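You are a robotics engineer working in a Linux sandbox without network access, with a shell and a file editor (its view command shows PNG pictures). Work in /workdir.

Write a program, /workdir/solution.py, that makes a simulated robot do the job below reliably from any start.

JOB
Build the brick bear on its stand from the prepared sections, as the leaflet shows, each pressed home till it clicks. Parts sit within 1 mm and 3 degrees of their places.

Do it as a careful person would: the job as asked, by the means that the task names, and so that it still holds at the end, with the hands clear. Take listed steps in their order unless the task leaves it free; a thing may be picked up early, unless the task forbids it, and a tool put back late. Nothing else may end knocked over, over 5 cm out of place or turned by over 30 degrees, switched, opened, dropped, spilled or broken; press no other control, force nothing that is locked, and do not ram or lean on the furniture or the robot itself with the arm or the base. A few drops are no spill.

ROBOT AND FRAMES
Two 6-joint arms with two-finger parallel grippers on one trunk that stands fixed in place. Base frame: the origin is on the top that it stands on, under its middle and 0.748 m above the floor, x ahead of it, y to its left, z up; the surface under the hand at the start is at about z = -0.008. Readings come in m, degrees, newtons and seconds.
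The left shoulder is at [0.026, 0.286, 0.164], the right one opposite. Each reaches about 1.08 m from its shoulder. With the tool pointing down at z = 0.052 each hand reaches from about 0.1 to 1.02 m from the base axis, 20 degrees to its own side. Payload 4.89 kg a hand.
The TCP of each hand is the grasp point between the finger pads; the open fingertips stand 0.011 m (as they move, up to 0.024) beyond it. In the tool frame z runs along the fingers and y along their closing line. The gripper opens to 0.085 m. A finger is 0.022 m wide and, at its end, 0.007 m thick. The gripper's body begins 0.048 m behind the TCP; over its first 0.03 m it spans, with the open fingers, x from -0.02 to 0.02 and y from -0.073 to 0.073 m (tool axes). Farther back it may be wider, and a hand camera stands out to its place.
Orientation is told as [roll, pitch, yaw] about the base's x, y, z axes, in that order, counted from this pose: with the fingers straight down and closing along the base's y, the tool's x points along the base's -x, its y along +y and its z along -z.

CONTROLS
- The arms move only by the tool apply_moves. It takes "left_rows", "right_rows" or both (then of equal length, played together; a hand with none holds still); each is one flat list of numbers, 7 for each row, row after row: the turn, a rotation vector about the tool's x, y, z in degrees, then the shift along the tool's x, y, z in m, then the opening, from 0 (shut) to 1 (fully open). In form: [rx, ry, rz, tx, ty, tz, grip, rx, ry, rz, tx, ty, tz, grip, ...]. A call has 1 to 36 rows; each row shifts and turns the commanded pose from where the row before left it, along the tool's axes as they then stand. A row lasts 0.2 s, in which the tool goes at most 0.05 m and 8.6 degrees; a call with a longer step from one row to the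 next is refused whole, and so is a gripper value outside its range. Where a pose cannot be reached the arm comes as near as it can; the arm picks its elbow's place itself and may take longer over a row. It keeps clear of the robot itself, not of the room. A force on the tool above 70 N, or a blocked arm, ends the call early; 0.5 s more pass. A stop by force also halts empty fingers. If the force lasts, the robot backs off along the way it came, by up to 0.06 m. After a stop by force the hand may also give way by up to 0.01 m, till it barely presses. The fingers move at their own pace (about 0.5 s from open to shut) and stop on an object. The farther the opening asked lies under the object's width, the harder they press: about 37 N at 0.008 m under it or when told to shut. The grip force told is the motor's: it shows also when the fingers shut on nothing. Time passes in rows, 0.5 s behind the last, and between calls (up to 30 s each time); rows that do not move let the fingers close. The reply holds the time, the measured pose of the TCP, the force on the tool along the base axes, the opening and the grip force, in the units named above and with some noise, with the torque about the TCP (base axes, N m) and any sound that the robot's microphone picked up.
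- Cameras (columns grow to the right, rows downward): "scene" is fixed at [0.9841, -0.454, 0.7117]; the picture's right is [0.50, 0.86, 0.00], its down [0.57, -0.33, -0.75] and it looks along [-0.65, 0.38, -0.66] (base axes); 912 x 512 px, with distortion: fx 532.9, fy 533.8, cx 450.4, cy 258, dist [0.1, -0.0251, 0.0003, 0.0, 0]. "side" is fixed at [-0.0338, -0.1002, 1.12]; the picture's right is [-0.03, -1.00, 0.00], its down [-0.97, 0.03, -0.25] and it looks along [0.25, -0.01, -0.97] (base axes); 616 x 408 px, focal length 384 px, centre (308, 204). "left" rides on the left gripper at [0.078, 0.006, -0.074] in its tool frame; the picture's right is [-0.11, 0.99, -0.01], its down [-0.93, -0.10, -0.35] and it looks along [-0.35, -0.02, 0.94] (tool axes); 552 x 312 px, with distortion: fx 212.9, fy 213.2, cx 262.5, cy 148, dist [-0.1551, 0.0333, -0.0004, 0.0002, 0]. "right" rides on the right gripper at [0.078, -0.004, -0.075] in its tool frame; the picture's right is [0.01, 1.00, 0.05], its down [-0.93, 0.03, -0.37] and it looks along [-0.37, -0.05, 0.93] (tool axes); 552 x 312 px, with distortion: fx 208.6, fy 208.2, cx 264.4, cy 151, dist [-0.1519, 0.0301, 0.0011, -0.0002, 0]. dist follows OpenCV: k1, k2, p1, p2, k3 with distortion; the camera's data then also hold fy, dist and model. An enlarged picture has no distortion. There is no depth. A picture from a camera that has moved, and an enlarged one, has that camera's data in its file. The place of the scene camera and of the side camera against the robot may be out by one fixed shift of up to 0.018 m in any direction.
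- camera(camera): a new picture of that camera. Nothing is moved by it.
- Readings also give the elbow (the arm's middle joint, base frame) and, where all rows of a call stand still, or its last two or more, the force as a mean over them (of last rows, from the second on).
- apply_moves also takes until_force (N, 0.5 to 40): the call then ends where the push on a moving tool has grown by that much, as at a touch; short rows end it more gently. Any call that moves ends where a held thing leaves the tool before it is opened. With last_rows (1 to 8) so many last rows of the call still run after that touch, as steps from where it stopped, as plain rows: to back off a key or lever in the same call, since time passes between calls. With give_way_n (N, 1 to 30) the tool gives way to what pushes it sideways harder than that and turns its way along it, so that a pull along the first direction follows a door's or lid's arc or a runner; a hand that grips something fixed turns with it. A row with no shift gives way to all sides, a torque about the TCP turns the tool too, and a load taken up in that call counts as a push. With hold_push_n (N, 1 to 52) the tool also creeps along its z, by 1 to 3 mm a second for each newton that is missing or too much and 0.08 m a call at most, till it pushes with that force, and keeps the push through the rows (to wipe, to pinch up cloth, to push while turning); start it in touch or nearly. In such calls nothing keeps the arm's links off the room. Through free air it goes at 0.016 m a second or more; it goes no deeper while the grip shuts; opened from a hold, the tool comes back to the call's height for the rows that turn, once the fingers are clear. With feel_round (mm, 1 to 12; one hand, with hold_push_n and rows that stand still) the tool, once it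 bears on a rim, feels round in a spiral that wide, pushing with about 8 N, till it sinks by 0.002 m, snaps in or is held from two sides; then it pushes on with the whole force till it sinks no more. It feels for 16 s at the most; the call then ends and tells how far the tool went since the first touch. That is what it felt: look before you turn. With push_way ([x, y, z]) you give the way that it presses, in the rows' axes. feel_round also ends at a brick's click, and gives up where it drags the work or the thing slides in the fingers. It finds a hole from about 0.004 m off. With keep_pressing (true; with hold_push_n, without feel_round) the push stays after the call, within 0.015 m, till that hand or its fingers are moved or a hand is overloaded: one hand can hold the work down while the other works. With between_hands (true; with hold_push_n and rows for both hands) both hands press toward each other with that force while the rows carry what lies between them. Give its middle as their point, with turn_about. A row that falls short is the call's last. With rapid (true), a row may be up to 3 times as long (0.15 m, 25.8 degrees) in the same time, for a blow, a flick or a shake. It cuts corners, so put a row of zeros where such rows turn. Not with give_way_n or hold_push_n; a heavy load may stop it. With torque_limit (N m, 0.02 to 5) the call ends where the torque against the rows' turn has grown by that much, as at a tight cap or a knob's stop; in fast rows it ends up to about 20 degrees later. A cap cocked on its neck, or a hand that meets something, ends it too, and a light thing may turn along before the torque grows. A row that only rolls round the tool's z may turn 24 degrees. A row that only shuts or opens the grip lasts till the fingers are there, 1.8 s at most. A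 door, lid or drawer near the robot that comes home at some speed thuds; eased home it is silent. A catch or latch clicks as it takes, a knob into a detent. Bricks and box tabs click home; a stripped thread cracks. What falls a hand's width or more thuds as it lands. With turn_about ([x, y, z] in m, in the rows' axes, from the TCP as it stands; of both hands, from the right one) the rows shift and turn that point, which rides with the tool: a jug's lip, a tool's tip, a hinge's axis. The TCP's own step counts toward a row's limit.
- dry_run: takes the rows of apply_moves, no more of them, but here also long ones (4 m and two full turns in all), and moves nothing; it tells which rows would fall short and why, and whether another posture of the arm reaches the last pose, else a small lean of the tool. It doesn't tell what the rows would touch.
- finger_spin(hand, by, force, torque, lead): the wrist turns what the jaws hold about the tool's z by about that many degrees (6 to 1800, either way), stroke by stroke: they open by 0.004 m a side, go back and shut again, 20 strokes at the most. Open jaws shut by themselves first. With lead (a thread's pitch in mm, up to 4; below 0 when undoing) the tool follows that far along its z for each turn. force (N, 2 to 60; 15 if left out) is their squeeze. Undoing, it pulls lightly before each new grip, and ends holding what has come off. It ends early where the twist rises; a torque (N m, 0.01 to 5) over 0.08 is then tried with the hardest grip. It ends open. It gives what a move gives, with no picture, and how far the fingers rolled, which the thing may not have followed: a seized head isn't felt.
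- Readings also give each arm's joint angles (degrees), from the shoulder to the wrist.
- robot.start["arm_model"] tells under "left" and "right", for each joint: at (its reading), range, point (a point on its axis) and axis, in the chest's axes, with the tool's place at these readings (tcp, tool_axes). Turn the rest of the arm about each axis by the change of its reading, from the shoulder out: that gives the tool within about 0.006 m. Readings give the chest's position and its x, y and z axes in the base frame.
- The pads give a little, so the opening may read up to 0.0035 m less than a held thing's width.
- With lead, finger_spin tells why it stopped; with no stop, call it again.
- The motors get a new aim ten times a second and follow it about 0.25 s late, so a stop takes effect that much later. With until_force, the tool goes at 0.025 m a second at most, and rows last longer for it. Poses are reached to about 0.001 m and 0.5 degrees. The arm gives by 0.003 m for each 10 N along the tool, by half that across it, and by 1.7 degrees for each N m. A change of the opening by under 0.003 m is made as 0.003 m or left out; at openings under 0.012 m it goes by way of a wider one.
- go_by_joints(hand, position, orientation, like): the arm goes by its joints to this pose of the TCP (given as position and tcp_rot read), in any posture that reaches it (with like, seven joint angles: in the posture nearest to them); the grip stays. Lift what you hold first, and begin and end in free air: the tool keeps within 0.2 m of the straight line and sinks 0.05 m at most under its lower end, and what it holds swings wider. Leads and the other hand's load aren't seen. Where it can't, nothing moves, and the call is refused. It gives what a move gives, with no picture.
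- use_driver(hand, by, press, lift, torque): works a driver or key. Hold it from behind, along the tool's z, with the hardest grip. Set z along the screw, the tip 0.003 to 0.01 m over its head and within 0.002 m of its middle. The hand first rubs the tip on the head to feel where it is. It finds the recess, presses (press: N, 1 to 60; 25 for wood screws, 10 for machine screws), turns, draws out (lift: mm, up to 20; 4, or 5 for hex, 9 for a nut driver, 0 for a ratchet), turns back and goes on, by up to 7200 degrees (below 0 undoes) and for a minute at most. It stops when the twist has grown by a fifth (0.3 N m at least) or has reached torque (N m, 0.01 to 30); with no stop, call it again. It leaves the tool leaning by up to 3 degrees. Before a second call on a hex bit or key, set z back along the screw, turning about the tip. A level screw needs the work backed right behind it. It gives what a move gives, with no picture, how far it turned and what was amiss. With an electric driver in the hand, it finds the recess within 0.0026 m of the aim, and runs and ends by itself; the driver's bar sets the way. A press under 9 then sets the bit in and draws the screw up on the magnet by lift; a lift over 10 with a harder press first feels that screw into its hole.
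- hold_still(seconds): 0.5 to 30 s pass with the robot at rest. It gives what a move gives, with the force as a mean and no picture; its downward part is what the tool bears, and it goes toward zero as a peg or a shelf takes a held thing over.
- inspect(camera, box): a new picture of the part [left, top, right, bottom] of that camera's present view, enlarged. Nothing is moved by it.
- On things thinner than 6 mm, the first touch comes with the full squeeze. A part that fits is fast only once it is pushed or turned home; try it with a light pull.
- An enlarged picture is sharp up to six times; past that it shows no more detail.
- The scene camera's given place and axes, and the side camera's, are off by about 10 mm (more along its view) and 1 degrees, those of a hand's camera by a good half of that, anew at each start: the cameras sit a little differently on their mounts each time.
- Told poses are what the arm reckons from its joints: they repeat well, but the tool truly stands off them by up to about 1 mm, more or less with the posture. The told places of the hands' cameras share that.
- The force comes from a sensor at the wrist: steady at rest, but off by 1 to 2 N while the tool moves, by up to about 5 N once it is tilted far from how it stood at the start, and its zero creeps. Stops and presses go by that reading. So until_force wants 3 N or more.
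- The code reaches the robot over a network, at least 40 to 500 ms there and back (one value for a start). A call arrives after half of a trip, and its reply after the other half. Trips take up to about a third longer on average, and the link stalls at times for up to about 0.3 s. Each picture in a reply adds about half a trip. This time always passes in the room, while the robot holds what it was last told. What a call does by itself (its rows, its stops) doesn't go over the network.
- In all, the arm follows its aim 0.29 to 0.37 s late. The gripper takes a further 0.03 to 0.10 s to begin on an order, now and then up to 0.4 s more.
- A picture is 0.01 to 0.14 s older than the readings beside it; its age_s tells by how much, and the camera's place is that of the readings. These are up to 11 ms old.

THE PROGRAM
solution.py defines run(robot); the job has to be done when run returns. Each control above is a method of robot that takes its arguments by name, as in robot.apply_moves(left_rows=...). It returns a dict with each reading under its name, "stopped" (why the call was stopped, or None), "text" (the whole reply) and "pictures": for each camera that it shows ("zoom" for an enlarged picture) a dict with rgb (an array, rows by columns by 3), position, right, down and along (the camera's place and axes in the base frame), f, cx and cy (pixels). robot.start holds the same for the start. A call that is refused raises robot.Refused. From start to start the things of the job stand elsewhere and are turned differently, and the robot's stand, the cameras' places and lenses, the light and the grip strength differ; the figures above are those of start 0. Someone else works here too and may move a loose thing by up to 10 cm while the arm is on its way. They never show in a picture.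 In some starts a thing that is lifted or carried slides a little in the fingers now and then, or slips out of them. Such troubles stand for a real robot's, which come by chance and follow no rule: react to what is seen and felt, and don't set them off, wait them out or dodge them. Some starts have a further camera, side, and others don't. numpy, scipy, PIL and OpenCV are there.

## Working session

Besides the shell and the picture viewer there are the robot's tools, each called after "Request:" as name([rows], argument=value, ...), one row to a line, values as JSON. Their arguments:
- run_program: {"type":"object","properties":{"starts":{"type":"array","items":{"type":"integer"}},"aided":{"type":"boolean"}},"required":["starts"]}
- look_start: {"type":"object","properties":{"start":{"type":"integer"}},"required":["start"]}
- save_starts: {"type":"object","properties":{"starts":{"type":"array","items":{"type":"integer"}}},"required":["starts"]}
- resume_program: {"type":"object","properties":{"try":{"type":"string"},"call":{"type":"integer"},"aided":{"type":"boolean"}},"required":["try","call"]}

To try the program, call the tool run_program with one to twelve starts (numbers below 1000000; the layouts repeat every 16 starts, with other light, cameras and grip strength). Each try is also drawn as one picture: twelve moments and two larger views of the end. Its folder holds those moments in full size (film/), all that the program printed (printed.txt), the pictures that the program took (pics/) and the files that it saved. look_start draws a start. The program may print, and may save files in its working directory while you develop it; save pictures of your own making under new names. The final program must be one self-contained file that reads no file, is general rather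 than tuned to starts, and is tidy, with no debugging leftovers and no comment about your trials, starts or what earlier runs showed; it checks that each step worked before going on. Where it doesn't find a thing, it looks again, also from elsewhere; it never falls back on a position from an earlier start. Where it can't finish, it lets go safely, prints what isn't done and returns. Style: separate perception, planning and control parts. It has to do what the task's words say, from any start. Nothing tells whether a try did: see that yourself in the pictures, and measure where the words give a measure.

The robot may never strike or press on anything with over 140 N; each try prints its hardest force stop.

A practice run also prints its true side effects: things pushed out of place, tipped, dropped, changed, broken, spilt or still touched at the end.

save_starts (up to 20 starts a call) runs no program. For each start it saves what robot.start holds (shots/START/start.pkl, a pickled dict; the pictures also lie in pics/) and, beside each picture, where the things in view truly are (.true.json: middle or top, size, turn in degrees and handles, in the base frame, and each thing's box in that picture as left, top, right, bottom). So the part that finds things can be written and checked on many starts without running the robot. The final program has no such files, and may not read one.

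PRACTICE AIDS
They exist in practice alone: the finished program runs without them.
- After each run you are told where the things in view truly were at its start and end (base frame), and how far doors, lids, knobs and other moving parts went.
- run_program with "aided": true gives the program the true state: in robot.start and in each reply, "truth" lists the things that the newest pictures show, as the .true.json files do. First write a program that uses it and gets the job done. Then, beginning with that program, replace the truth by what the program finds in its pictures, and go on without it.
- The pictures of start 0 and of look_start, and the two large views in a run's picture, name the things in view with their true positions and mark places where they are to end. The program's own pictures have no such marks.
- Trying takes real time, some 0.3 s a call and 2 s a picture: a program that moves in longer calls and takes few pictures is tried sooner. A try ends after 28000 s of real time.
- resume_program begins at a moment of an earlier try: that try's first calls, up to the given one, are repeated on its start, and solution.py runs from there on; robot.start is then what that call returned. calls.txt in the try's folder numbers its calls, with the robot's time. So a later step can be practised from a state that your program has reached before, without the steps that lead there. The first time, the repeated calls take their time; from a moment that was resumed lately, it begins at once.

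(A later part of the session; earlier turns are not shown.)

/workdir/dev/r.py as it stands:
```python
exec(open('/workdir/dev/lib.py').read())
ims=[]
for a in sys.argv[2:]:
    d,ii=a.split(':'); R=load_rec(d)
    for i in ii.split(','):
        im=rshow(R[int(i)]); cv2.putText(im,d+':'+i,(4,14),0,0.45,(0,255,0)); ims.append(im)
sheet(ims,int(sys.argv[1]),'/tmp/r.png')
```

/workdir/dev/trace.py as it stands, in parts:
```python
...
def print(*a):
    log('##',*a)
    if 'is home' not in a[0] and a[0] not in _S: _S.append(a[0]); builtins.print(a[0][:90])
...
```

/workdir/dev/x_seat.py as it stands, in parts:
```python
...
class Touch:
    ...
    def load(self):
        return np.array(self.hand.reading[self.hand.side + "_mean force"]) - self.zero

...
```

Request:
run_program(starts=[3,17,18,21,24,26,28,29,30,31,71])

```text
start 3: the program ran to its end; ended at 1789 s after 1205 calls; force stops 0; side effects: none; picture: runs/029_start3/film.png
truly, at the start (base frame, m): weighted stand middle [0.191, -0.125, 0.0], turned 169.0 degrees; brick bear boot middle [0.172, -0.21, 0.004], turned 83.0 degrees; brick bear boot middle [0.392, -0.057, 0.004], turned 53.0 degrees; brick bear leg middle [0.386, -0.204, 0.001], turned 23.0 degrees; brick bear leg middle [0.277, 0.052, 0.001], turned 12.0 degrees; brick bear hip piece middle [0.182, -0.393, 0.001], turned -173.0 degrees; brick bear chest piece middle [0.25, 0.34, 0.004], turned -100.0 degrees; brick bear scarf middle [0.436, 0.284, -0.002], turned 6.0 degrees; brick bear arm middle [0.435, -0.018, 0.01], turned 91.0 degrees; brick bear arm middle [0.369, 0.01, 0.01], turned 7.0 degrees; brick bear head middle [0.468, 0.162, 0.014], turned -71.0 degrees; brick bear ear middle [0.143, -0.3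, 0.0], turned -156.0 degrees; brick bear ear middle [0.329, -0.113, 0.0], turned 111.0 degrees; brick bear hat middle [0.214, 0.034, 0.004], turned -64.0 degrees; leaflet middle [0.64, -0.125, 0.119], turned -91.0 degrees
truly, at the end (base frame, m): weighted stand middle [0.191, -0.125, 0.0], turned 169.0 degrees; brick bear boot middle [0.169, -0.113, 0.021], turned 169.0 degrees; brick bear boot middle [0.216, -0.122, 0.02], turned 169.0 degrees; brick bear leg middle [0.168, -0.121, 0.043], turned 79.0 degrees; brick bear leg middle [0.215, -0.13, 0.043], turned -101.0 degrees; brick bear hip piece middle [0.191, -0.125, 0.062], turned 169.0 degrees; brick bear chest piece middle [0.191, -0.126, 0.084], turned 169.0 degrees; brick bear scarf middle [0.192, -0.122, 0.104], turned 169.0 degrees; brick bear arm middle [0.152, -0.118, 0.116], turned 170.0 degrees; brick bear arm middle [0.23, -0.133, 0.116], turned -11.0 degrees; brick bear head middle [0.192, -0.122, 0.133], turned 169.0 degrees; brick bear ear middle [0.163, -0.121, 0.164], turned -11.0 degrees; brick bear ear middle [0.219, -0.131, 0.164], turned 169.0 degrees; brick bear hat middle [0.191, -0.126, 0.167], turned -100.0 degrees
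Setback: no free spot was found for the hip piece.
Setback: the hip piece slipped out of the fingers.
Setback: the fingers did not close well on the leg.
Setback: the leg is not where it was.
Setback: the left arm was stopped: stopped in row 7 (left hand): the held thing left the t
Setback: the left arm was stopped: stopped in row 5 (left hand): the held thing left the t
Setback: the hat is not where it was.
The bear is built.

start 17: the program ran to its end; ended at 1401 s after 875 calls; force stops 0; side effects: none; picture: runs/029_start17/film.png
truly, at the start (base frame, m): weighted stand middle [0.325, -0.065, 0.006], turned 173.0 degrees; brick bear boot middle [0.239, 0.37, 0.011], turned 47.0 degrees; brick bear boot middle [0.418, -0.179, 0.011], turned 16.0 degrees; brick bear leg middle [0.336, -0.188, 0.008], turned -116.0 degrees; brick bear leg middle [0.373, -0.393, 0.008], turned 119.0 degrees; brick bear hip piece middle [0.239, 0.12, 0.008], turned -153.0 degrees; brick bear chest piece middle [0.373, 0.27, 0.011], turned 109.0 degrees; brick bear scarf middle [0.229, -0.189, 0.004], turned 98.0 degrees; brick bear arm middle [0.424, 0.047, 0.016], turned -54.0 degrees; brick bear arm middle [0.31, 0.254, 0.016], turned -148.0 degrees; brick bear head middle [0.168, -0.04, 0.02], turned 54.0 degrees; brick bear ear middle [0.564, 0.261, 0.007], turned 174.0 degrees; brick bear ear middle [0.356, -0.28, 0.007], turned 137.0 degrees; brick bear hat middle [0.424, 0.143, 0.01], turned -30.0 degrees; leaflet middle [0.604, -0.033, 0.132], turned -93.0 degrees
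truly, at the end (base frame, m): weighted stand middle [0.325, -0.066, 0.006], turned 173.0 degrees; brick bear boot middle [0.35, -0.061, 0.027], turned 173.0 degrees; brick bear boot middle [0.302, -0.055, 0.027], turned 173.0 degrees; brick bear leg middle [0.349, -0.069, 0.049], turned -97.0 degrees; brick bear leg middle [0.301, -0.063, 0.049], turned 173.0 degrees; brick bear hip piece middle [0.325, -0.066, 0.068], turned 173.0 degrees; brick bear chest piece middle [0.325, -0.066, 0.091], turned 173.0 degrees; brick bear scarf middle [0.326, -0.062, 0.11], turned 173.0 degrees; brick bear arm middle [0.365, -0.071, 0.122], turned -7.0 degrees; brick bear arm middle [0.286, -0.061, 0.122], turned 173.0 degrees; brick bear head middle [0.326, -0.062, 0.139], turned 173.0 degrees; brick bear ear middle [0.298, -0.062, 0.17], turned 173.0 degrees; brick bear ear middle [0.353, -0.069, 0.17], turned 173.0 degrees; brick bear hat middle [0.325, -0.066, 0.173], turned 173.0 degrees
The bear is built.

start 18: the program ran to its end; ended at 1496 s after 938 calls; force stops 0; side effects: none; picture: runs/029_start18/film.png
truly, at the start (base frame, m): weighted stand middle [0.246, 0.157, 0.009], turned 17.0 degrees; brick bear boot middle [0.303, -0.381, 0.014], turned 30.0 degrees; brick bear boot middle [0.444, -0.275, 0.014], turned -145.0 degrees; brick bear leg middle [0.395, 0.356, 0.01], turned 127.0 degrees; brick bear leg middle [0.48, 0.199, 0.01], turned 88.0 degrees; brick bear hip piece middle [0.466, 0.125, 0.01], turned 146.0 degrees; brick bear chest piece middle [0.389, -0.12, 0.014], turned 153.0 degrees; brick bear scarf middle [0.342, -0.277, 0.007], turned 156.0 degrees; brick bear arm middle [0.28, 0.033, 0.019], turned -125.0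 degrees; brick bear arm middle [0.476, 0.262, 0.019], turned -39.0 degrees; brick bear head middle [0.406, -0.017, 0.023], turned -89.0 degrees; brick bear ear middle [0.397, 0.186, 0.01], turned -20.0 degrees; brick bear ear middle [0.248, -0.04, 0.01], turned 92.0 degrees; brick bear hat middle [0.337, 0.277, 0.013], turned -29.0 degrees; leaflet middle [0.66, -0.031, 0.124], turned -85.0 degrees
truly, at the end (base frame, m): weighted stand middle [0.247, 0.156, 0.009], turned 16.0 degrees; brick bear boot middle [0.272, 0.156, 0.03], turned 16.0 degrees; brick bear boot middle [0.226, 0.142, 0.03], turned 16.0 degrees; brick bear leg middle [0.224, 0.15, 0.052], turned 16.0 degrees; brick bear leg middle [0.27, 0.163, 0.052], turned -164.0 degrees; brick bear hip piece middle [0.247, 0.156, 0.071], turned 16.0 degrees; brick bear chest piece middle [0.247, 0.156, 0.094], turned 16.0 degrees; brick bear scarf middle [0.248, 0.152, 0.113], turned 16.0 degrees; brick bear arm middle [0.208, 0.145, 0.125], turned -164.0 degrees; brick bear arm middle [0.285, 0.167, 0.125], turned 16.0 degrees; brick bear head middle [0.248, 0.152, 0.142], turned 16.0 degrees; brick bear ear middle [0.274, 0.164, 0.173], turned 16.0 degrees; brick bear ear middle [0.22, 0.148, 0.173], turned 16.0 degrees; brick bear hat middle [0.247, 0.156, 0.176], turned -164.0 degrees
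Setback: the boot lies otherwise than was planned for.
Setback: the fingers did not close well on the boot.
Setback: the boot is not where it was.
The bear is built.

start 21: the program ran to its end; ended at 1446 s after 957 calls; force stops 0; side effects: none; picture: runs/029_start21/film.png
truly, at the start (base frame, m): weighted stand middle [0.355, 0.076, 0.002], turned -85.0 degrees; brick bear boot middle [0.478, 0.335, 0.007], turned 86.0 degrees; brick bear boot middle [0.361, 0.353, 0.007], turned -1.0 degrees; brick bear leg middle [0.262, 0.289, 0.003], turned 155.0 degrees; brick bear leg middle [0.164, -0.081, 0.003], turned -15.0 degrees; brick bear hip piece middle [0.346, 0.231, 0.003], turned 77.0 degrees; brick bear chest piece middle [0.503, 0.244, 0.007], turned 176.0 degrees; brick bear scarf middle [0.317, -0.179, 0.0], turned 92.0 degrees; brick bear arm middle [0.325, -0.107, 0.012], turned 49.0 degrees; brick bear arm middle [0.252, -0.015, 0.012], turned 141.0 degrees; brick bear head middle [0.177, 0.085, 0.016], turned 81.0 degrees; brick bear ear middle [0.212, 0.246, 0.003], turned 139.0 degrees; brick bear ear middle [0.402, -0.166, 0.003], turned -164.0 degrees; brick bear hat middle [0.343, -0.25, 0.006], turned -121.0 degrees; leaflet middle [0.625, -0.023, 0.13], turned -93.0 degrees
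truly, at the end (base frame, m): weighted stand middle [0.355, 0.075, 0.002], turned -86.0 degrees; brick bear boot middle [0.345, 0.098, 0.023], turned -86.0 degrees; brick bear boot middle [0.348, 0.051, 0.023], turned -86.0 degrees; brick bear leg middle [0.356, 0.051, 0.045], turned -176.0 degrees; brick bear leg middle [0.353, 0.099, 0.045], turned 4.0 degrees; brick bear hip piece middle [0.355, 0.075, 0.064], turned -86.0 degrees; brick bear chest piece middle [0.355, 0.075, 0.087], turned -86.0 degrees; brick bear scarf middle [0.351, 0.075, 0.106], turned -86.0 degrees; brick bear arm middle [0.357, 0.035, 0.118], turned -87.0 degrees; brick bear arm middle [0.352, 0.115, 0.118], turned 93.0 degrees; brick bear head middle [0.35, 0.075, 0.135], turned -86.0 degrees; brick bear ear middle [0.356, 0.047, 0.166], turned -86.0 degrees; brick bear ear middle [0.353, 0.103, 0.166], turned 93.0 degrees; brick bear hat middle [0.354, 0.075, 0.169], turned 93.0 degrees
Setback: the hat slid in the fingers.
The bear is built.

start 24: the program ran to its end; ended at 1421 s after 879 calls; force stops 0; side effects: none; picture: runs/029_start24/film.png
truly, at the start (base frame, m): weighted stand middle [0.183, -0.139, 0.0], turned 130.0 degrees; brick bear boot middle [0.525, 0.272, 0.005], turned 91.0 degrees; brick bear boot middle [0.342, -0.198, 0.005], turned 27.0 degrees; brick bear leg middle [0.298, 0.232, 0.002], turned 3.0 degrees; brick bear leg middle [0.378, 0.058, 0.002], turned 39.0 degrees; brick bear hip piece middle [0.485, -0.214, 0.002], turned -80.0 degrees; brick bear chest piece middle [0.264, 0.053, 0.005], turned -158.0 degrees; brick bear scarf middle [0.113, -0.289, -0.002], turned -57.0 degrees; brick bear arm middle [0.299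, -0.139, 0.01], turned 20.0 degrees; brick bear arm middle [0.17, -0.023, 0.01], turned -34.0 degrees; brick bear head middle [0.357, 0.15, 0.014], turned 95.0 degrees; brick bear ear middle [0.323, -0.361, 0.001], turned 65.0 degrees; brick bear ear middle [0.377, -0.136, 0.001], turned 67.0 degrees; brick bear hat middle [0.458, -0.329, 0.004], turned 146.0 degrees; leaflet middle [0.678, -0.116, 0.131], turned -89.0 degrees
truly, at the end (base frame, m): weighted stand middle [0.183, -0.139, 0.0], turned 130.0 degrees; brick bear boot middle [0.204, -0.152, 0.021], turned 130.0 degrees; brick bear boot middle [0.173, -0.115, 0.021], turned 130.0 degrees; brick bear leg middle [0.167, -0.12, 0.043], turned -50.0 degrees; brick bear leg middle [0.198, -0.157, 0.043], turned 40.0 degrees; brick bear hip piece middle [0.183, -0.139, 0.062], turned 130.0 degrees; brick bear chest piece middle [0.183, -0.138, 0.085], turned 130.0 degrees; brick bear scarf middle [0.186, -0.136, 0.104], turned 130.0 degrees; brick bear arm middle [0.157, -0.108, 0.116], turned 130.0 degrees; brick bear arm middle [0.208, -0.169, 0.116], turned -50.0 degrees; brick bear head middle [0.186, -0.136, 0.133], turned 130.0 degrees; brick bear ear middle [0.201, -0.16, 0.164], turned -50.0 degrees; brick bear ear middle [0.165, -0.117, 0.164], turned 130.0 degrees; brick bear hat middle [0.183, -0.138, 0.167], turned 40.0 degrees
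Setback: the left arm was stopped: stopped in row 8 (left hand): the held thing left the t
Setback: the arm slid in the fingers.
The bear is built.

start 26: the program ran to its end; ended at 1253 s after 830 calls; force stops 0; side effects: none; picture: runs/029_start26/film.png
truly, at the start (base frame, m): weighted stand middle [0.35, 0.216, 0.004], turned -159.0 degrees; brick bear boot middle [0.411, 0.041, 0.008], turned 174.0 degrees; brick bear boot middle [0.25, 0.463, 0.008], turned -176.0 degrees; brick bear leg middle [0.327, -0.004, 0.005], turned 0.0 degrees; brick bear leg middle [0.244, 0.166, 0.005], turned 169.0 degrees; brick bear hip piece middle [0.201, 0.038, 0.005], turned -77.0 degrees; brick bear chest piece middle [0.395, -0.084, 0.008], turned -93.0 degrees; brick bear scarf middle [0.437, -0.197, 0.002], turned -172.0 degrees; brick bear arm middle [0.323, 0.357, 0.014], turned 161.0 degrees; brick bear arm middle [0.277, 0.057, 0.014], turned -144.0 degrees; brick bear head middle [0.074, 0.154, 0.018], turned -37.0 degrees; brick bear ear middle [0.317, 0.111, 0.004], turned 90.0 degrees; brick bear ear middle [0.345, -0.278, 0.004], turned -124.0 degrees; brick bear hat middle [0.465, 0.151, 0.008], turned -174.0 degrees; leaflet middle [0.632, 0.109, 0.129], turned -96.0 degrees
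truly, at the end (base frame, m): weighted stand middle [0.35, 0.217, 0.004], turned -159.0 degrees; brick bear boot middle [0.324, 0.216, 0.024], turned -159.0 degrees; brick bear boot middle [0.369, 0.233, 0.024], turned -159.0 degrees; brick bear leg middle [0.372, 0.226, 0.047], turned 21.0 degrees; brick bear leg middle [0.327, 0.209, 0.047], turned 21.0 degrees; brick bear hip piece middle [0.35, 0.217, 0.066], turned -159.0 degrees; brick bear chest piece middle [0.35, 0.217, 0.088], turned -159.0 degrees; brick bear scarf middle [0.348, 0.221, 0.108], turned -159.0 degrees; brick bear arm middle [0.312, 0.203, 0.12], turned -159.0 degrees; brick bear arm middle [0.387, 0.232, 0.12], turned 21.0 degrees; brick bear head middle [0.348, 0.221, 0.136], turned -159.0 degrees; brick bear ear middle [0.376, 0.228, 0.168], turned 21.0 degrees; brick bear ear middle [0.323, 0.208, 0.168], turned -159.0 degrees; brick bear hat middle [0.35, 0.218, 0.171], turned -159.0 degrees
Setback: the boot is not where it was.
The bear is built.

start 28: the program ran to its end; ended at 1572 s after 1035 calls; force stops 0; side effects: none; picture: runs/029_start28/film.png
truly, at the start (base frame, m): weighted stand middle [0.293, 0.008, 0.008], turned 98.0 degrees; brick bear boot middle [0.192, -0.254, 0.013], turned -41.0 degrees; brick bear boot middle [0.365, -0.163, 0.013], turned -14.0 degrees; brick bear leg middle [0.357, 0.356, 0.01], turned 33.0 degrees; brick bear leg middle [0.218, 0.352, 0.01], turned 25.0 degrees; brick bear hip piece middle [0.412, 0.022, 0.01], turned -44.0 degrees; brick bear chest piece middle [0.276, -0.148, 0.013], turned 125.0 degrees; brick bear scarf middle [0.467, 0.184, 0.007], turned -54.0 degrees; brick bear arm middle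 [0.515, 0.335, 0.019], turned 164.0 degrees; brick bear arm middle [0.127, 0.053, 0.019], turned -136.0 degrees; brick bear head middle [0.325, 0.285, 0.023], turned -7.0 degrees; brick bear ear middle [0.289, 0.15, 0.009], turned 114.0 degrees; brick bear ear middle [0.413, -0.3, 0.009], turned 121.0 degrees; brick bear hat middle [0.123, 0.25, 0.012], turned -149.0 degrees; leaflet middle [0.638, 0.054, 0.14], turned -93.0 degrees
truly, at the end (base frame, m): weighted stand middle [0.24, -0.027, 0.008], turned 100.0 degrees; brick bear boot middle [0.244, -0.002, 0.029], turned 100.0 degrees; brick bear boot middle [0.252, -0.049, 0.029], turned 100.0 degrees; brick bear leg middle [0.236, -0.003, 0.051], turned -80.0 degrees; brick bear leg middle [0.244, -0.05, 0.051], turned -80.0 degrees; brick bear hip piece middle [0.24, -0.027, 0.071], turned 100.0 degrees; brick bear chest piece middle [0.24, -0.027, 0.093], turned 100.0 degrees; brick bear scarf middle [0.244, -0.026, 0.112], turned 100.0 degrees; brick bear arm middle [0.248, -0.066, 0.124], turned -80.0 degrees; brick bear arm middle [0.233, 0.013, 0.124], turned 100.0 degrees; brick bear head middle [0.244, -0.026, 0.141], turned 100.0 degrees; brick bear ear middle [0.245, -0.054, 0.172], turned -80.0 degrees; brick bear ear middle [0.235, 0.001, 0.172], turned -80.0 degrees; brick bear hat middle [0.24, -0.027, 0.175], turned 100.0 degrees
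Setback: the right arm fell short.
Setback: the boot lies otherwise than was planned for.
Setback: the arm slid in the fingers.
Setback: the hat did not go home.
The bear is built.

start 29: the program ran to its end; ended at 1527 s after 921 calls; force stops 0; side effects: none; picture: runs/029_start29/film.png
truly, at the start (base frame, m): weighted stand middle [0.388, -0.263, 0.006], turned -163.0 degrees; brick bear boot middle [0.242, 0.037, 0.011], turned -98.0 degrees; brick bear boot middle [0.395, 0.177, 0.011], turned 37.0 degrees; brick bear leg middle [0.037, -0.251, 0.008], turned 26.0 degrees; brick bear leg middle [0.226, -0.146, 0.008], turned -25.0 degrees; brick bear hip piece middle [0.393, 0.263, 0.008], turned -94.0 degrees; brick bear chest piece middle [0.398, -0.058, 0.011], turned 121.0 degrees; brick bear scarf middle [0.318, 0.01, 0.005], turned 125.0 degrees; brick bear arm middle [0.253, -0.396, 0.017], turned 77.0 degrees; brick bear arm middle [0.21, -0.043, 0.017], turned 120.0 degrees; brick bear head middle [0.039, 0.129, 0.021], turned 28.0 degrees; brick bear ear middle [0.152, 0.152, 0.007], turned 9.0 degrees; brick bear ear middle [0.291, 0.31, 0.007], turned 108.0 degrees; brick bear hat middle [0.215, 0.219, 0.01], turned 2.0 degrees; leaflet middle [0.569, 0.088, 0.121], turned -84.0 degrees
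truly, at the end (base frame, m): weighted stand middle [0.388, -0.263, 0.006], turned -163.0 degrees; brick bear boot middle [0.409, -0.249, 0.027], turned -163.0 degrees; brick bear boot middle [0.363, -0.262, 0.027], turned -163.0 degrees; brick bear leg middle [0.365, -0.27, 0.049], turned 16.0 degrees; brick bear leg middle [0.411, -0.256, 0.049], turned -73.0 degrees; brick bear hip piece middle [0.388, -0.263, 0.069], turned -163.0 degrees; brick bear chest piece middle [0.388, -0.263, 0.091], turned -163.0 degrees; brick bear scarf middle [0.387, -0.259, 0.11], turned -164.0 degrees; brick bear arm middle [0.427, -0.252, 0.122], turned 16.0 degrees; brick bear arm middle [0.35, -0.275, 0.122], turned -164.0 degrees; brick bear head middle [0.387, -0.26, 0.139], turned -164.0 degrees; brick bear ear middle [0.415, -0.256, 0.17], turned 16.0 degrees; brick bear ear middle [0.362, -0.271, 0.17], turned 16.0 degrees; brick bear hat middle [0.388, -0.263, 0.173], turned -74.0 degrees
Setback: the fingers did not close well on the leg.
Setback: the leg is not where it was.
Setback: the chest piece slid in the fingers.
Setback: the scarf slid in the fingers.
The bear is built.

start 30: the program ran to its end; ended at 1497 s after 982 calls; force stops 0; side effects: none; picture: runs/029_start30/film.png
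truly, at the start (base frame, m): weighted stand middle [0.22, 0.115, -0.001], turned -57.0 degrees; brick bear boot middle [0.267, -0.166, 0.004], turned -54.0 degrees; brick bear boot middle [0.382, -0.014, 0.004], turned -91.0 degrees; brick bear leg middle [0.436, 0.184, 0.001], turned 37.0 degrees; brick bear leg middle [0.33, 0.17, 0.001], turned 169.0 degrees; brick bear hip piece middle [0.49, 0.456, 0.001], turned 64.0 degrees; brick bear chest piece middle [0.167, -0.057, 0.004], turned -62.0 degrees; brick bear scarf middle [0.453, -0.145, -0.002], turned -6.0 degrees; brick bear arm middle [0.345, 0.447, 0.01], turned 5.0 degrees; brick bear arm middle [0.358, -0.157, 0.01], turned -12.0 degrees; brick bear head middle [0.197, 0.309, 0.014], turned 125.0 degrees; brick bear ear middle [0.353, 0.299, 0.0], turned 13.0 degrees; brick bear ear middle [0.377, 0.053, 0.0], turned -144.0 degrees; brick bear hat middle [0.43, 0.319, 0.003], turned -104.0 degrees; leaflet middle [0.63, 0.09, 0.132], turned -93.0 degrees
truly, at the end (base frame, m): weighted stand middle [0.22, 0.114, -0.001], turned -57.0 degrees; brick bear boot middle [0.226, 0.09, 0.02], turned -57.0 degrees; brick bear boot middle [0.2, 0.13, 0.02], turned -57.0 degrees; brick bear leg middle [0.233, 0.094, 0.042], turned 123.0 degrees; brick bear leg middle [0.207, 0.134, 0.042], turned -147.0 degrees; brick bear hip piece middle [0.22, 0.114, 0.062], turned -57.0 degrees; brick bear chest piece middle [0.22, 0.114, 0.084], turned -57.0 degrees; brick bear scarf middle [0.216, 0.112, 0.103], turned -57.0 degrees; brick bear arm middle [0.241, 0.081, 0.115], turned -57.0 degrees; brick bear arm middle [0.198, 0.148, 0.115], turned 123.0 degrees; brick bear head middle [0.216, 0.112, 0.132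], turned -57.0 degrees; brick bear ear middle [0.235, 0.091, 0.163], turned -57.0 degrees; brick bear ear middle [0.204, 0.138, 0.163], turned 123.0 degrees; brick bear hat middle [0.22, 0.114, 0.166], turned -147.0 degrees
Setback: the hip piece slid in the fingers.
Setback: the scarf slid in the fingers.
Setback: the left arm was stopped: stopped in row 21 (left hand): the held thing left the 
Setback: the head is not where it was.
The bear is built.

start 31: the program ran to its end; ended at 1913 s after 1093 calls; force stops 0; side effects: none; picture: runs/029_start31/film.png
truly, at the start (base frame, m): weighted stand middle [0.315, -0.236, 0.008], turned 89.0 degrees; brick bear boot middle [0.386, 0.27, 0.013], turned 13.0 degrees; brick bear boot middle [0.3, -0.073, 0.013], turned 164.0 degrees; brick bear leg middle [0.32, 0.11, 0.01], turned -71.0 degrees; brick bear leg middle [0.268, 0.018, 0.01], turned 153.0 degrees; brick bear hip piece middle [0.183, 0.049, 0.01], turned -75.0 degrees; brick bear chest piece middle [0.458, 0.135, 0.013], turned -22.0 degrees; brick bear scarf middle [0.234, -0.444, 0.006], turned 28.0 degrees; brick bear arm middle [0.232, 0.3, 0.018], turned -19.0 degrees; brick bear arm middle [0.31, 0.35, 0.018], turned 68.0 degrees; brick bear head middle [0.398, -0.023, 0.022], turned -48.0 degrees; brick bear ear middle [0.127, -0.243, 0.009], turned 65.0 degrees; brick bear ear middle [0.169, -0.209, 0.009], turned -141.0 degrees; brick bear hat middle [0.444, -0.216, 0.012], turned -19.0 degrees; leaflet middle [0.598, -0.123, 0.128], turned -90.0 degrees
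truly, at the end (base frame, m): weighted stand middle [0.315, -0.235, 0.008], turned 89.0 degrees; brick bear boot middle [0.323, -0.211, 0.029], turned 89.0 degrees; brick bear boot middle [0.323, -0.259, 0.029], turned 89.0 degrees; brick bear leg middle [0.315, -0.211, 0.051], turned -91.0 degrees; brick bear leg middle [0.315, -0.259, 0.051], turned -91.0 degrees; brick bear hip piece middle [0.315, -0.235, 0.07], turned 89.0 degrees; brick bear chest piece middle [0.315, -0.235, 0.093], turned 89.0 degrees; brick bear scarf middle [0.319, -0.235, 0.112], turned 89.0 degrees; brick bear arm middle [0.315, -0.275, 0.124], turned -91.0 degrees; brick bear arm middle [0.316, -0.195, 0.124], turned 90.0 degrees; brick bear head middle [0.319, -0.235, 0.141], turned 89.0 degrees; brick bear ear middle [0.316, -0.207, 0.172], turned -91.0 degrees; brick bear ear middle [0.315, -0.263, 0.172], turned -91.0 degrees; brick bear hat middle [0.315, -0.235, 0.175], turned 89.0 degrees
Setback: the fingers did not close well on the scarf.
Setback: the scarf is not where it was.
Setback: the hat did not find its studs.
The bear is built.

start 71: the program ran to its end; ended at 1337 s after 894 calls; force stops 0; side effects: none; picture: runs/029_start71/film.png
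truly, at the start (base frame, m): weighted stand middle [0.318, 0.004, 0.005], turned -103.0 degrees; brick bear boot middle [0.217, 0.172, 0.009], turned 62.0 degrees; brick bear boot middle [0.393, 0.238, 0.009], turned 8.0 degrees; brick bear leg middle [0.338, 0.352, 0.006], turned -145.0 degrees; brick bear leg middle [0.438, -0.152, 0.006], turned -23.0 degrees; brick bear hip piece middle [0.309, -0.29, 0.006], turned -47.0 degrees; brick bear chest piece middle [0.503, 0.14, 0.009], turned -67.0 degrees; brick bear scarf middle [0.251, -0.138, 0.003], turned 43.0 degrees; brick bear arm middle [0.256, 0.449, 0.015], turned -103.0 degrees; brick bear arm middle [0.281, 0.169, 0.015], turned 144.0 degrees; brick bear head middle [0.44, -0.036, 0.019], turned 125.0 degrees; brick bear ear middle [0.429, 0.082, 0.005], turned -3.0 degrees; brick bear ear middle [0.513, -0.276, 0.005], turned 21.0 degrees; brick bear hat middle [0.346, -0.179, 0.009], turned -81.0 degrees; leaflet middle [0.656, -0.011, 0.125], turned -93.0 degrees
truly, at the end (base frame, m): weighted stand middle [0.317, 0.005, 0.005], turned -102.0 degrees; brick bear boot middle [0.304, -0.017, 0.025], turned -102.0 degrees; brick bear boot middle [0.314, 0.03, 0.025], turned -102.0 degrees; brick bear leg middle [0.312, -0.019, 0.048], turned -102.0 degrees; brick bear leg middle [0.322, 0.028, 0.048], turned 78.0 degrees; brick bear hip piece middle [0.317, 0.005, 0.067], turned -102.0 degrees; brick bear chest piece middle [0.317, 0.005, 0.089], turned -102.0 degrees; brick bear scarf middle [0.313, 0.006, 0.109], turned -102.0 degrees; brick bear arm middle [0.308, -0.034, 0.121], turned -102.0 degrees; brick bear arm middle [0.325, 0.044, 0.121], turned 78.0 degrees; brick bear head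 middle [0.313, 0.006, 0.137], turned -102.0 degrees; brick bear ear middle [0.323, 0.032, 0.169], turned 78.0 degrees; brick bear ear middle [0.311, -0.022, 0.169], turned 78.0 degrees; brick bear hat middle [0.317, 0.005, 0.172], turned 78.0 degrees
Setback: the head is not where it was.
The bear is built.
```

```bash
cd /workdir && mkdir -p bak && cp -r src bak/src029; for s in 3 24 30; do echo == $s; grep -v "^[0-9]* \(hover\|push\|find\|press\|dry\)" runs/029_start$s/log.txt | grep -B3 -A7 "## .*\(held thing left\|no free spot\)" | cut -c1-135; done; python3 -c "
import json,glob
J=json.load(open(glob.glob('shots/0/pics/*scene.true.json')[0])); print([t for t in (J if isinstance(J,list) else J['things']) if 'leg' in t['name']][0])"
```

```text
== 3
230 ! right row 9 the force on the tool cha None [0.7 0.2 0.5] [340.9, 186.3, 48.0]
231 inhand 30 [-0.16 0.24 -0.09 0. -0. 0.01]
237 ! right row 9 the force on the tool cha None [ 0.2 0.1 -0.4] [280.3, 168.5, 47.4]
238 ## Setback: no free spot was found for the hip piece.
239 inhand 31 [-0.06 0.19 -0.02 0. -0. 0.01]
244 ! right row 3 the force on the tool cha None [0.8 0.6 0.5] [220.5, 127.4, 72.6]
245 inhand 32 [ 0.01 0.2 -0.01 0. -0. 0.01]
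251 ! right row 9 the force on the tool cha None [0.8 0.1 1.2] [341.1, 187.6, 47.1]
252 inhand 33 [-0.06 -0.1 -0.03 0. -0. 0.01]
258 ! right row 9 the force on the tool cha None [0.1 0. 1.2] [220.7, 188.1, 47.0]
260 ## Setback: no free spot was found for the hip piece.
261 inhand 34 [-0.01 -0.06 -0.01 0. -0. 0.01]
266 ! right row 9 the force on the tool cha None [0.6 0.2 0.4] [341.3, 187.0, 47.0]
268 inhand 35 [-0.11 -0.02 -0.06 0. -0. 0. ]
274 ! right row 9 the force on the tool cha None [0.4 0.5 1.7] [200.6, 108.0, 46.8]
276 inhand 36 [0.15 0.21 0.23 0. 0.01 0.01]
281 ! right row 9 the force on the tool cha None [ 0.7 -0.1 0.8] [280.5, 187.7, 46.9]
283 ## Setback: no free spot was found for the hip piece.
284 inhand 37 [-0.06 0.04 0. 0. -0. 0.01]
288 ! right row 4 the force on the tool cha None [-0.4 0.2 0. ] [240.5, 127.8, 66.8]
290 inhand 38 [-0.13 -0.05 0.02 0. 0.01 0.01]
295 ! right row 9 the force on the tool cha None [0.6 0.1 1.1] [340.5, 188.0, 46.0]
297 inhand 39 [-0.03 -0.05 0.03 0. 0.01 0. ]
303 ! right row 9 the force on the tool cha None [ 0.7 -0.3 0.7] [201.1, 168.2, 48.2]
304 ## Setback: no free spot was found for the hip piece.
305 inhand 40 [0.88 0.19 0.33 0. 0.02 0.01]
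310 ! right row 8 the force on the tool cha None [0.1 0.1 0.7] [261.2, 167.1, 48.3]
312 inhand 41 [-0.32 -0.07 -4.18 0.02 3.84 0.01]
317 ! right row 9 the force on the tool cha None [0.8 0.7 1.1] [340.8, 186.1, 50.7]
319 inhand 42 [-0.01 0.01 -0.02 0. -0. 0. ]
324 ! right row 9 the force on the tool cha None [0.8 1.1 0.8] [301.2, 225.6, 50.6]
326 ## Setback: no free spot was found for the hip piece.
327 inhand 43 [ 0.02 -0.02 0.01 0. -0. 0. ]
331 ! right row 3 the force on the tool cha None [0.9 0.3 0.5] [241.2, 124.9, 76.4]
332 inhand 44 [-0.04 -0.06 -0.02 0. -0.01 0. ]
338 ! right row 9 the force on the tool cha None [0.6 0.9 0.8] [361.7, 185.1, 50.2]
340 inhand 45 [ 0.01 0.05 0. 0. -0. 0. ]
345 ! right row 9 the force on the tool cha None [0.3 0.4 1.5] [240.6, 185.0, 50.5]
347 ## Setback: no free spot was found for the hip piece.
348 inhand 46 [-0.02 -0.08 -0.01 0. -0. 0.01]
352 ! right row 5 the force on the tool cha None [0.5 0.8 1.3] [201.0, 125.3, 69.6]
354 inhand 47 [ 0.03 -0.15 0.03 0. -0.01 0. ]
359 ! right row 9 the force on the tool cha None [1.3 0.8 1.4] [340.9, 185.7, 50.5]
361 inhand 48 [-0.03 0.12 -0.02 -0. -0. 0. ]
366 ! right row 9 the force on the tool cha None [1. 0.6 1.9] [300.8, 225.1, 50.3]
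368 ## Setback: no free spot was found for the hip piece.
369 inhand 49 [-0. 0.04 -0.01 0. -0. 0.01]
373 ! right row 3 the force on the tool cha None [1. 0.6 1.1] [240.8, 125.7, 76.4]
374 inhand 50 [ 0.01 -0.01 -0. 0. -0. 0. ]
379 ! right row 5 the held thing left the t None [0.8 0.1 1.4] [361.6, 185.1, 63.4]
381 inhand 51 [-0.01 -0.01 -0.01 0. -0. -0. ]
392 ## Setback: the hip piece slipped out of the fingers.
392 STEP first boot
--
1238 PICK left head ([471.8, 163.2, -9.1], -70.8, 0.1) roll -55 lean 0 2
1243 id 96 [470.0, 151.0, -9.0] 1 False ('head', ([471.0, 163.6, -9.1], 109.3, 0.0), '0.77 2.87')
1254 ! left row 7 the held thing left the t None [0.4 0.1 0.9] [365.9, 73.3, 134.1]
1254 ## Setback: the left arm was stopped: stopped in row 7 (left hand): the held thing left the tool; the commanded pose is now the me
1258 SCAN ('left', ([365.6, 73.5, 279.9], 71.7, 179.8))
1258 id 97 [425.0, 113.0, -9.0] 4 False ('head', ([424.4, 118.8, -8.3], -108.4, 0.0), '0.91 3.12')
1261 STEP head
1266 id 98 [434.0, 114.0, -8.0] 1 False ('head', ([425.0, 118.5, -9.3], -108.4, 0.0), '0.71 2.75')
1266 PICK left head ([425.0, 118.5, -9.3], -108.4, 0.0) roll -85 lean 0 2
1271 id 99 [416.0, 110.0, -9.0] 1 False ('head', ([424.8, 118.3, -9.2], -108.4, 0.1), '0.82 3.07')
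1285 inhand 100 [-0.41 -0.25 -0.35 0.01 -0.09 0.06]
--
1519 PICK left ear ([340.4, 0.4, -8.8], -90.1, 0.0) roll -49 lean 0 1
1522 id 109 [340.0, -5.0, -9.0] 1 False ('ear', ([340.4, 0.1, -8.9], 90.3, 0.0), '0.86 2.96')
1533 ! left row 5 the held thing left the t None [ 0.4 -0.2 0.3] [307.3, -36.9, 127.3]
1533 ## Setback: the left arm was stopped: stopped in row 5 (left hand): the held thing left the tool; the commanded pose is now the me
1537 SCAN ('left', ([307.2, -37.2, 280.2], 111.2, 179.9))
1537 id 110 [350.0, -27.0, -9.0] 3 False ('ear', ([347.2, -21.4, -8.9], 84.7, 0.0), '0.74 2.57')
1540 STEP second ear
1540 PICK left ear ([347.2, -21.4, -8.9], 84.7, 0.0) roll -53 lean 0 1
1543 id 111 [346.0, -26.0, -9.0] 1 False ('ear', ([347.2, -21.6, -8.9], 84.8, 0.0), '0.81 2.93')
1557 inhand 112 [ 0.42 0.27 -0.07 -0. 0. 0. ]
1557 bear [ 0.19 -0.2 -0.34 -0. -0.03 -0.08] 0.77
== 24
666 PICK left chest piece ([264.7, 53.0, -8.4], -159.7, 0.0) roll 62 lean 0 1
672 id 51 [272.0, 55.0, -8.0] 1 False ('chest piece', ([264.6, 53.2, -9.2], -158.3, 0.1), '0.84 2.13')
684 ! left row 8 the held thing left the t thud [ 0. 0.4 -0.6] [240.8, -55.3, 116.0]
684 ## Setback: the left arm was stopped: stopped in row 8 (left hand): the held thing left the tool; the commanded pose is now the mea
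689 SCAN ('left', ([240.6, -55.0, 280.1], 165.9, 179.8))
689 id 52 [233.0, -7.0, -8.0] 7 False ('chest piece', ([247.4, -7.2, -8.4], -176.4, 0.0), '0.90 3.17')
691 STEP chest piece
691 PICK left chest piece ([247.4, -7.2, -8.4], -176.4, 0.0) roll 53 lean 0 1
695 id 53 [255.0, -8.0, -8.0] 1 False ('chest piece', ([248.3, -6.5, -9.4], -176.4, 0.0), '0.86 3.04')
709 inhand 54 [-0.28 0.13 -0.21 0.01 0.01 0.03]
709 bear [ 0.48 -0.12 -0.02 -0. -0.01 0.38] 0.78
== 30
958 PICK left head ([275.9, -59.9, -8.6], 90.0, 0.1) roll 141 lean 0 1
963 id 59 [280.0, -49.0, -9.0] 1 False ('head', ([276.4, -60.1, -8.2], 90.0, 0.1), '0.75 2.97')
977 ! left row 21 the held thing left the t thud [ 0.4 0.3 -0.6] [250.1, 58.3, 235.6]
977 ## Setback: the left arm was stopped: stopped in row 21 (left hand): the held thing left the tool; the commanded pose is now the me
981 SCAN ('left', ([250.4, 58.0, 280.2], 137.4, 179.9))
981 id 60 [143.0, -575.0, -9.0] 4 False None
981 id 61 [143.0, -575.0, -9.0] 1 True None
981 id 62 [178.0, -92.0, -9.0] 4 False ('head', ([185.3, -68.8, -8.3], 178.7, 0.0), '0.54 2.63')
981 id 63 [-55.0, -518.0, -9.0] 4 False None
981 id 64 [-55.0, -518.0, -9.0] 1 True None
989 STEP head
{'name': 'brick bear leg', 'centre': [0.099, -0.002, 0.002], 'size': [0.032, 0.032, 0.021], 'yaw': -150.0, 'tilt': 0, 'foot_top_z': [-0.008, 0.013], 'box': [423, 192, 439, 207]}
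```

```bash
cd /workdir && grep -v "^[0-9]* \(hover\|push\|find\|press\|dry\)" runs/029_start3/log.txt | awk '$1>=195 && $1<=230' | cut -c1-135;  grep -v "^[0-9]* \(hover\|push\|find\|press\|dry\)" runs/029_start30/log.txt | awk '$1>=989 && $1<=1150' | cut -c1-135; python3 dev/r.py 3 029_start3:27,28,29,41 029_start30:62,65
```

```text
198 ! right row 16 the force on the tool cha None [0. 0.2 0.8] [360.1, 97.0, 9.5]
201 PUT right ([360.2, 100.3, -9.4], -179.8, 0.0)
201 PICK right hip piece ([184.5, -394.2, -9.4], -172.5, 0.0) roll 23 lean 35 226
207 id 27 [185.0, -394.0, -9.0] 1 False None
216 inhand 28 [ 0.12 0.29 0.05 -0. 0.01 0. ]
223 ! right row 2 the force on the tool cha None [ 0.4 -0.3 1. ] [233.0, 124.0, 69.6]
224 inhand 29 [ 0.11 0.01 -0.01 0. -0. 0.01]
230 ! right row 9 the force on the tool cha None [0.7 0.2 0.5] [340.9, 186.3, 48.0]
989 STEP head
994 id 65 [186.0, -50.0, -8.0] 1 False None
998 SCAN ('left', ([185.6, -64.7, 279.4], -89.1, 179.9))
998 id 66 [178.0, -60.0, -9.0] 4 False ('head', ([184.0, -67.6, -9.2], 178.3, 0.0), '0.52 3.03')
998 id 67 [148.0, 365.0, -9.0] 4 False None
998 id 68 [148.0, 365.0, -9.0] 1 True None
998 ## Setback: the head is not where it was.
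1002 STEP head
1006 id 69 [184.0, -49.0, -9.0] 1 False None
1009 SCAN ('left', ([184.0, -64.1, 279.9], -89.3, 179.8))
1009 id 70 [178.0, -60.0, -9.0] 4 False ('head', ([184.1, -67.7, -9.1], 178.5, 0.0), '0.53 3.00')
1009 id 71 [110.0, 373.0, -9.0] 4 False None
1009 id 72 [110.0, 373.0, -9.0] 1 True None
1009 id 73 [138.0, 385.0, -9.0] 4 False None
1009 id 74 [138.0, 385.0, -9.0] 1 True None
1009 ## Setback: the head is not where it was.
1016 STEP head
1019 id 75 [184.0, -50.0, -9.0] 1 False None
1022 SCAN ('left', ([184.3, -64.0, 280.1], -89.4, 179.9))
1022 id 76 [178.0, -60.0, -9.0] 4 False ('head', ([184.1, -67.7, -9.3], 178.4, 0.0), '0.53 3.00')
1022 id 77 [-47.0, 563.0, -9.0] 4 False None
1022 id 78 [-47.0, 563.0, -9.0] 1 True None
1022 ## Setback: the head is not where it was.
1028 STEP head
1031 id 79 [184.0, -49.0, -9.0] 1 False None
1034 SCAN ('left', ([183.9, -63.8, 280.1], -89.2, 180.0))
1034 id 80 [178.0, -60.0, -9.0] 4 False None
1034 id 81 [178.0, -60.0, -9.0] 1 True ('head', ([183.9, -68.0, 36.5], -1.4, 180.0), '0.80 3.07')
1034 ## Setback: the head is not where it was.
1038 STEP head
1038 park left
1050 PICK left head ([183.9, -68.0, 36.5], -1.4, 180.0) roll -140 lean 35 187
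1068 id 82 [158.0, -64.0, -8.0] 1 True ('head', ([185.4, -68.6, 37.6], -1.2, 179.9), '0.74 3.06')
1079 inhand 83 [-0.11 -0.09 0.15 -0. -0.11 -0. ]
1096 ! left row 13 the force on the tool cha None [ 0.4 -3.5 -0.3] [340.0, -19.3, 37.9]
1099 PUT left ([336.1, -17.5, 23.1], -7.6, 90.0)
1099 park left
1111 PICK left head ([336.1, -17.5, 23.1], -7.6, 90.0) roll 149 lean 35 144
1124 id 84 [340.0, -7.0, -9.0] 1 True ('head', ([335.8, -19.6, 23.5], -64.3, 90.1), '0.63 2.82')
1134 inhand 85 [-0.54 0.12 -0.47 -0.01 -0.24 0.01]
1146 ! left row 16 the force on the tool cha None [ 0.2 -3.4 0. ] [396.6, -7.9, 27.2]
1150 PUT left ([396.5, -39.5, -8.9], 89.9, 0.0)
```

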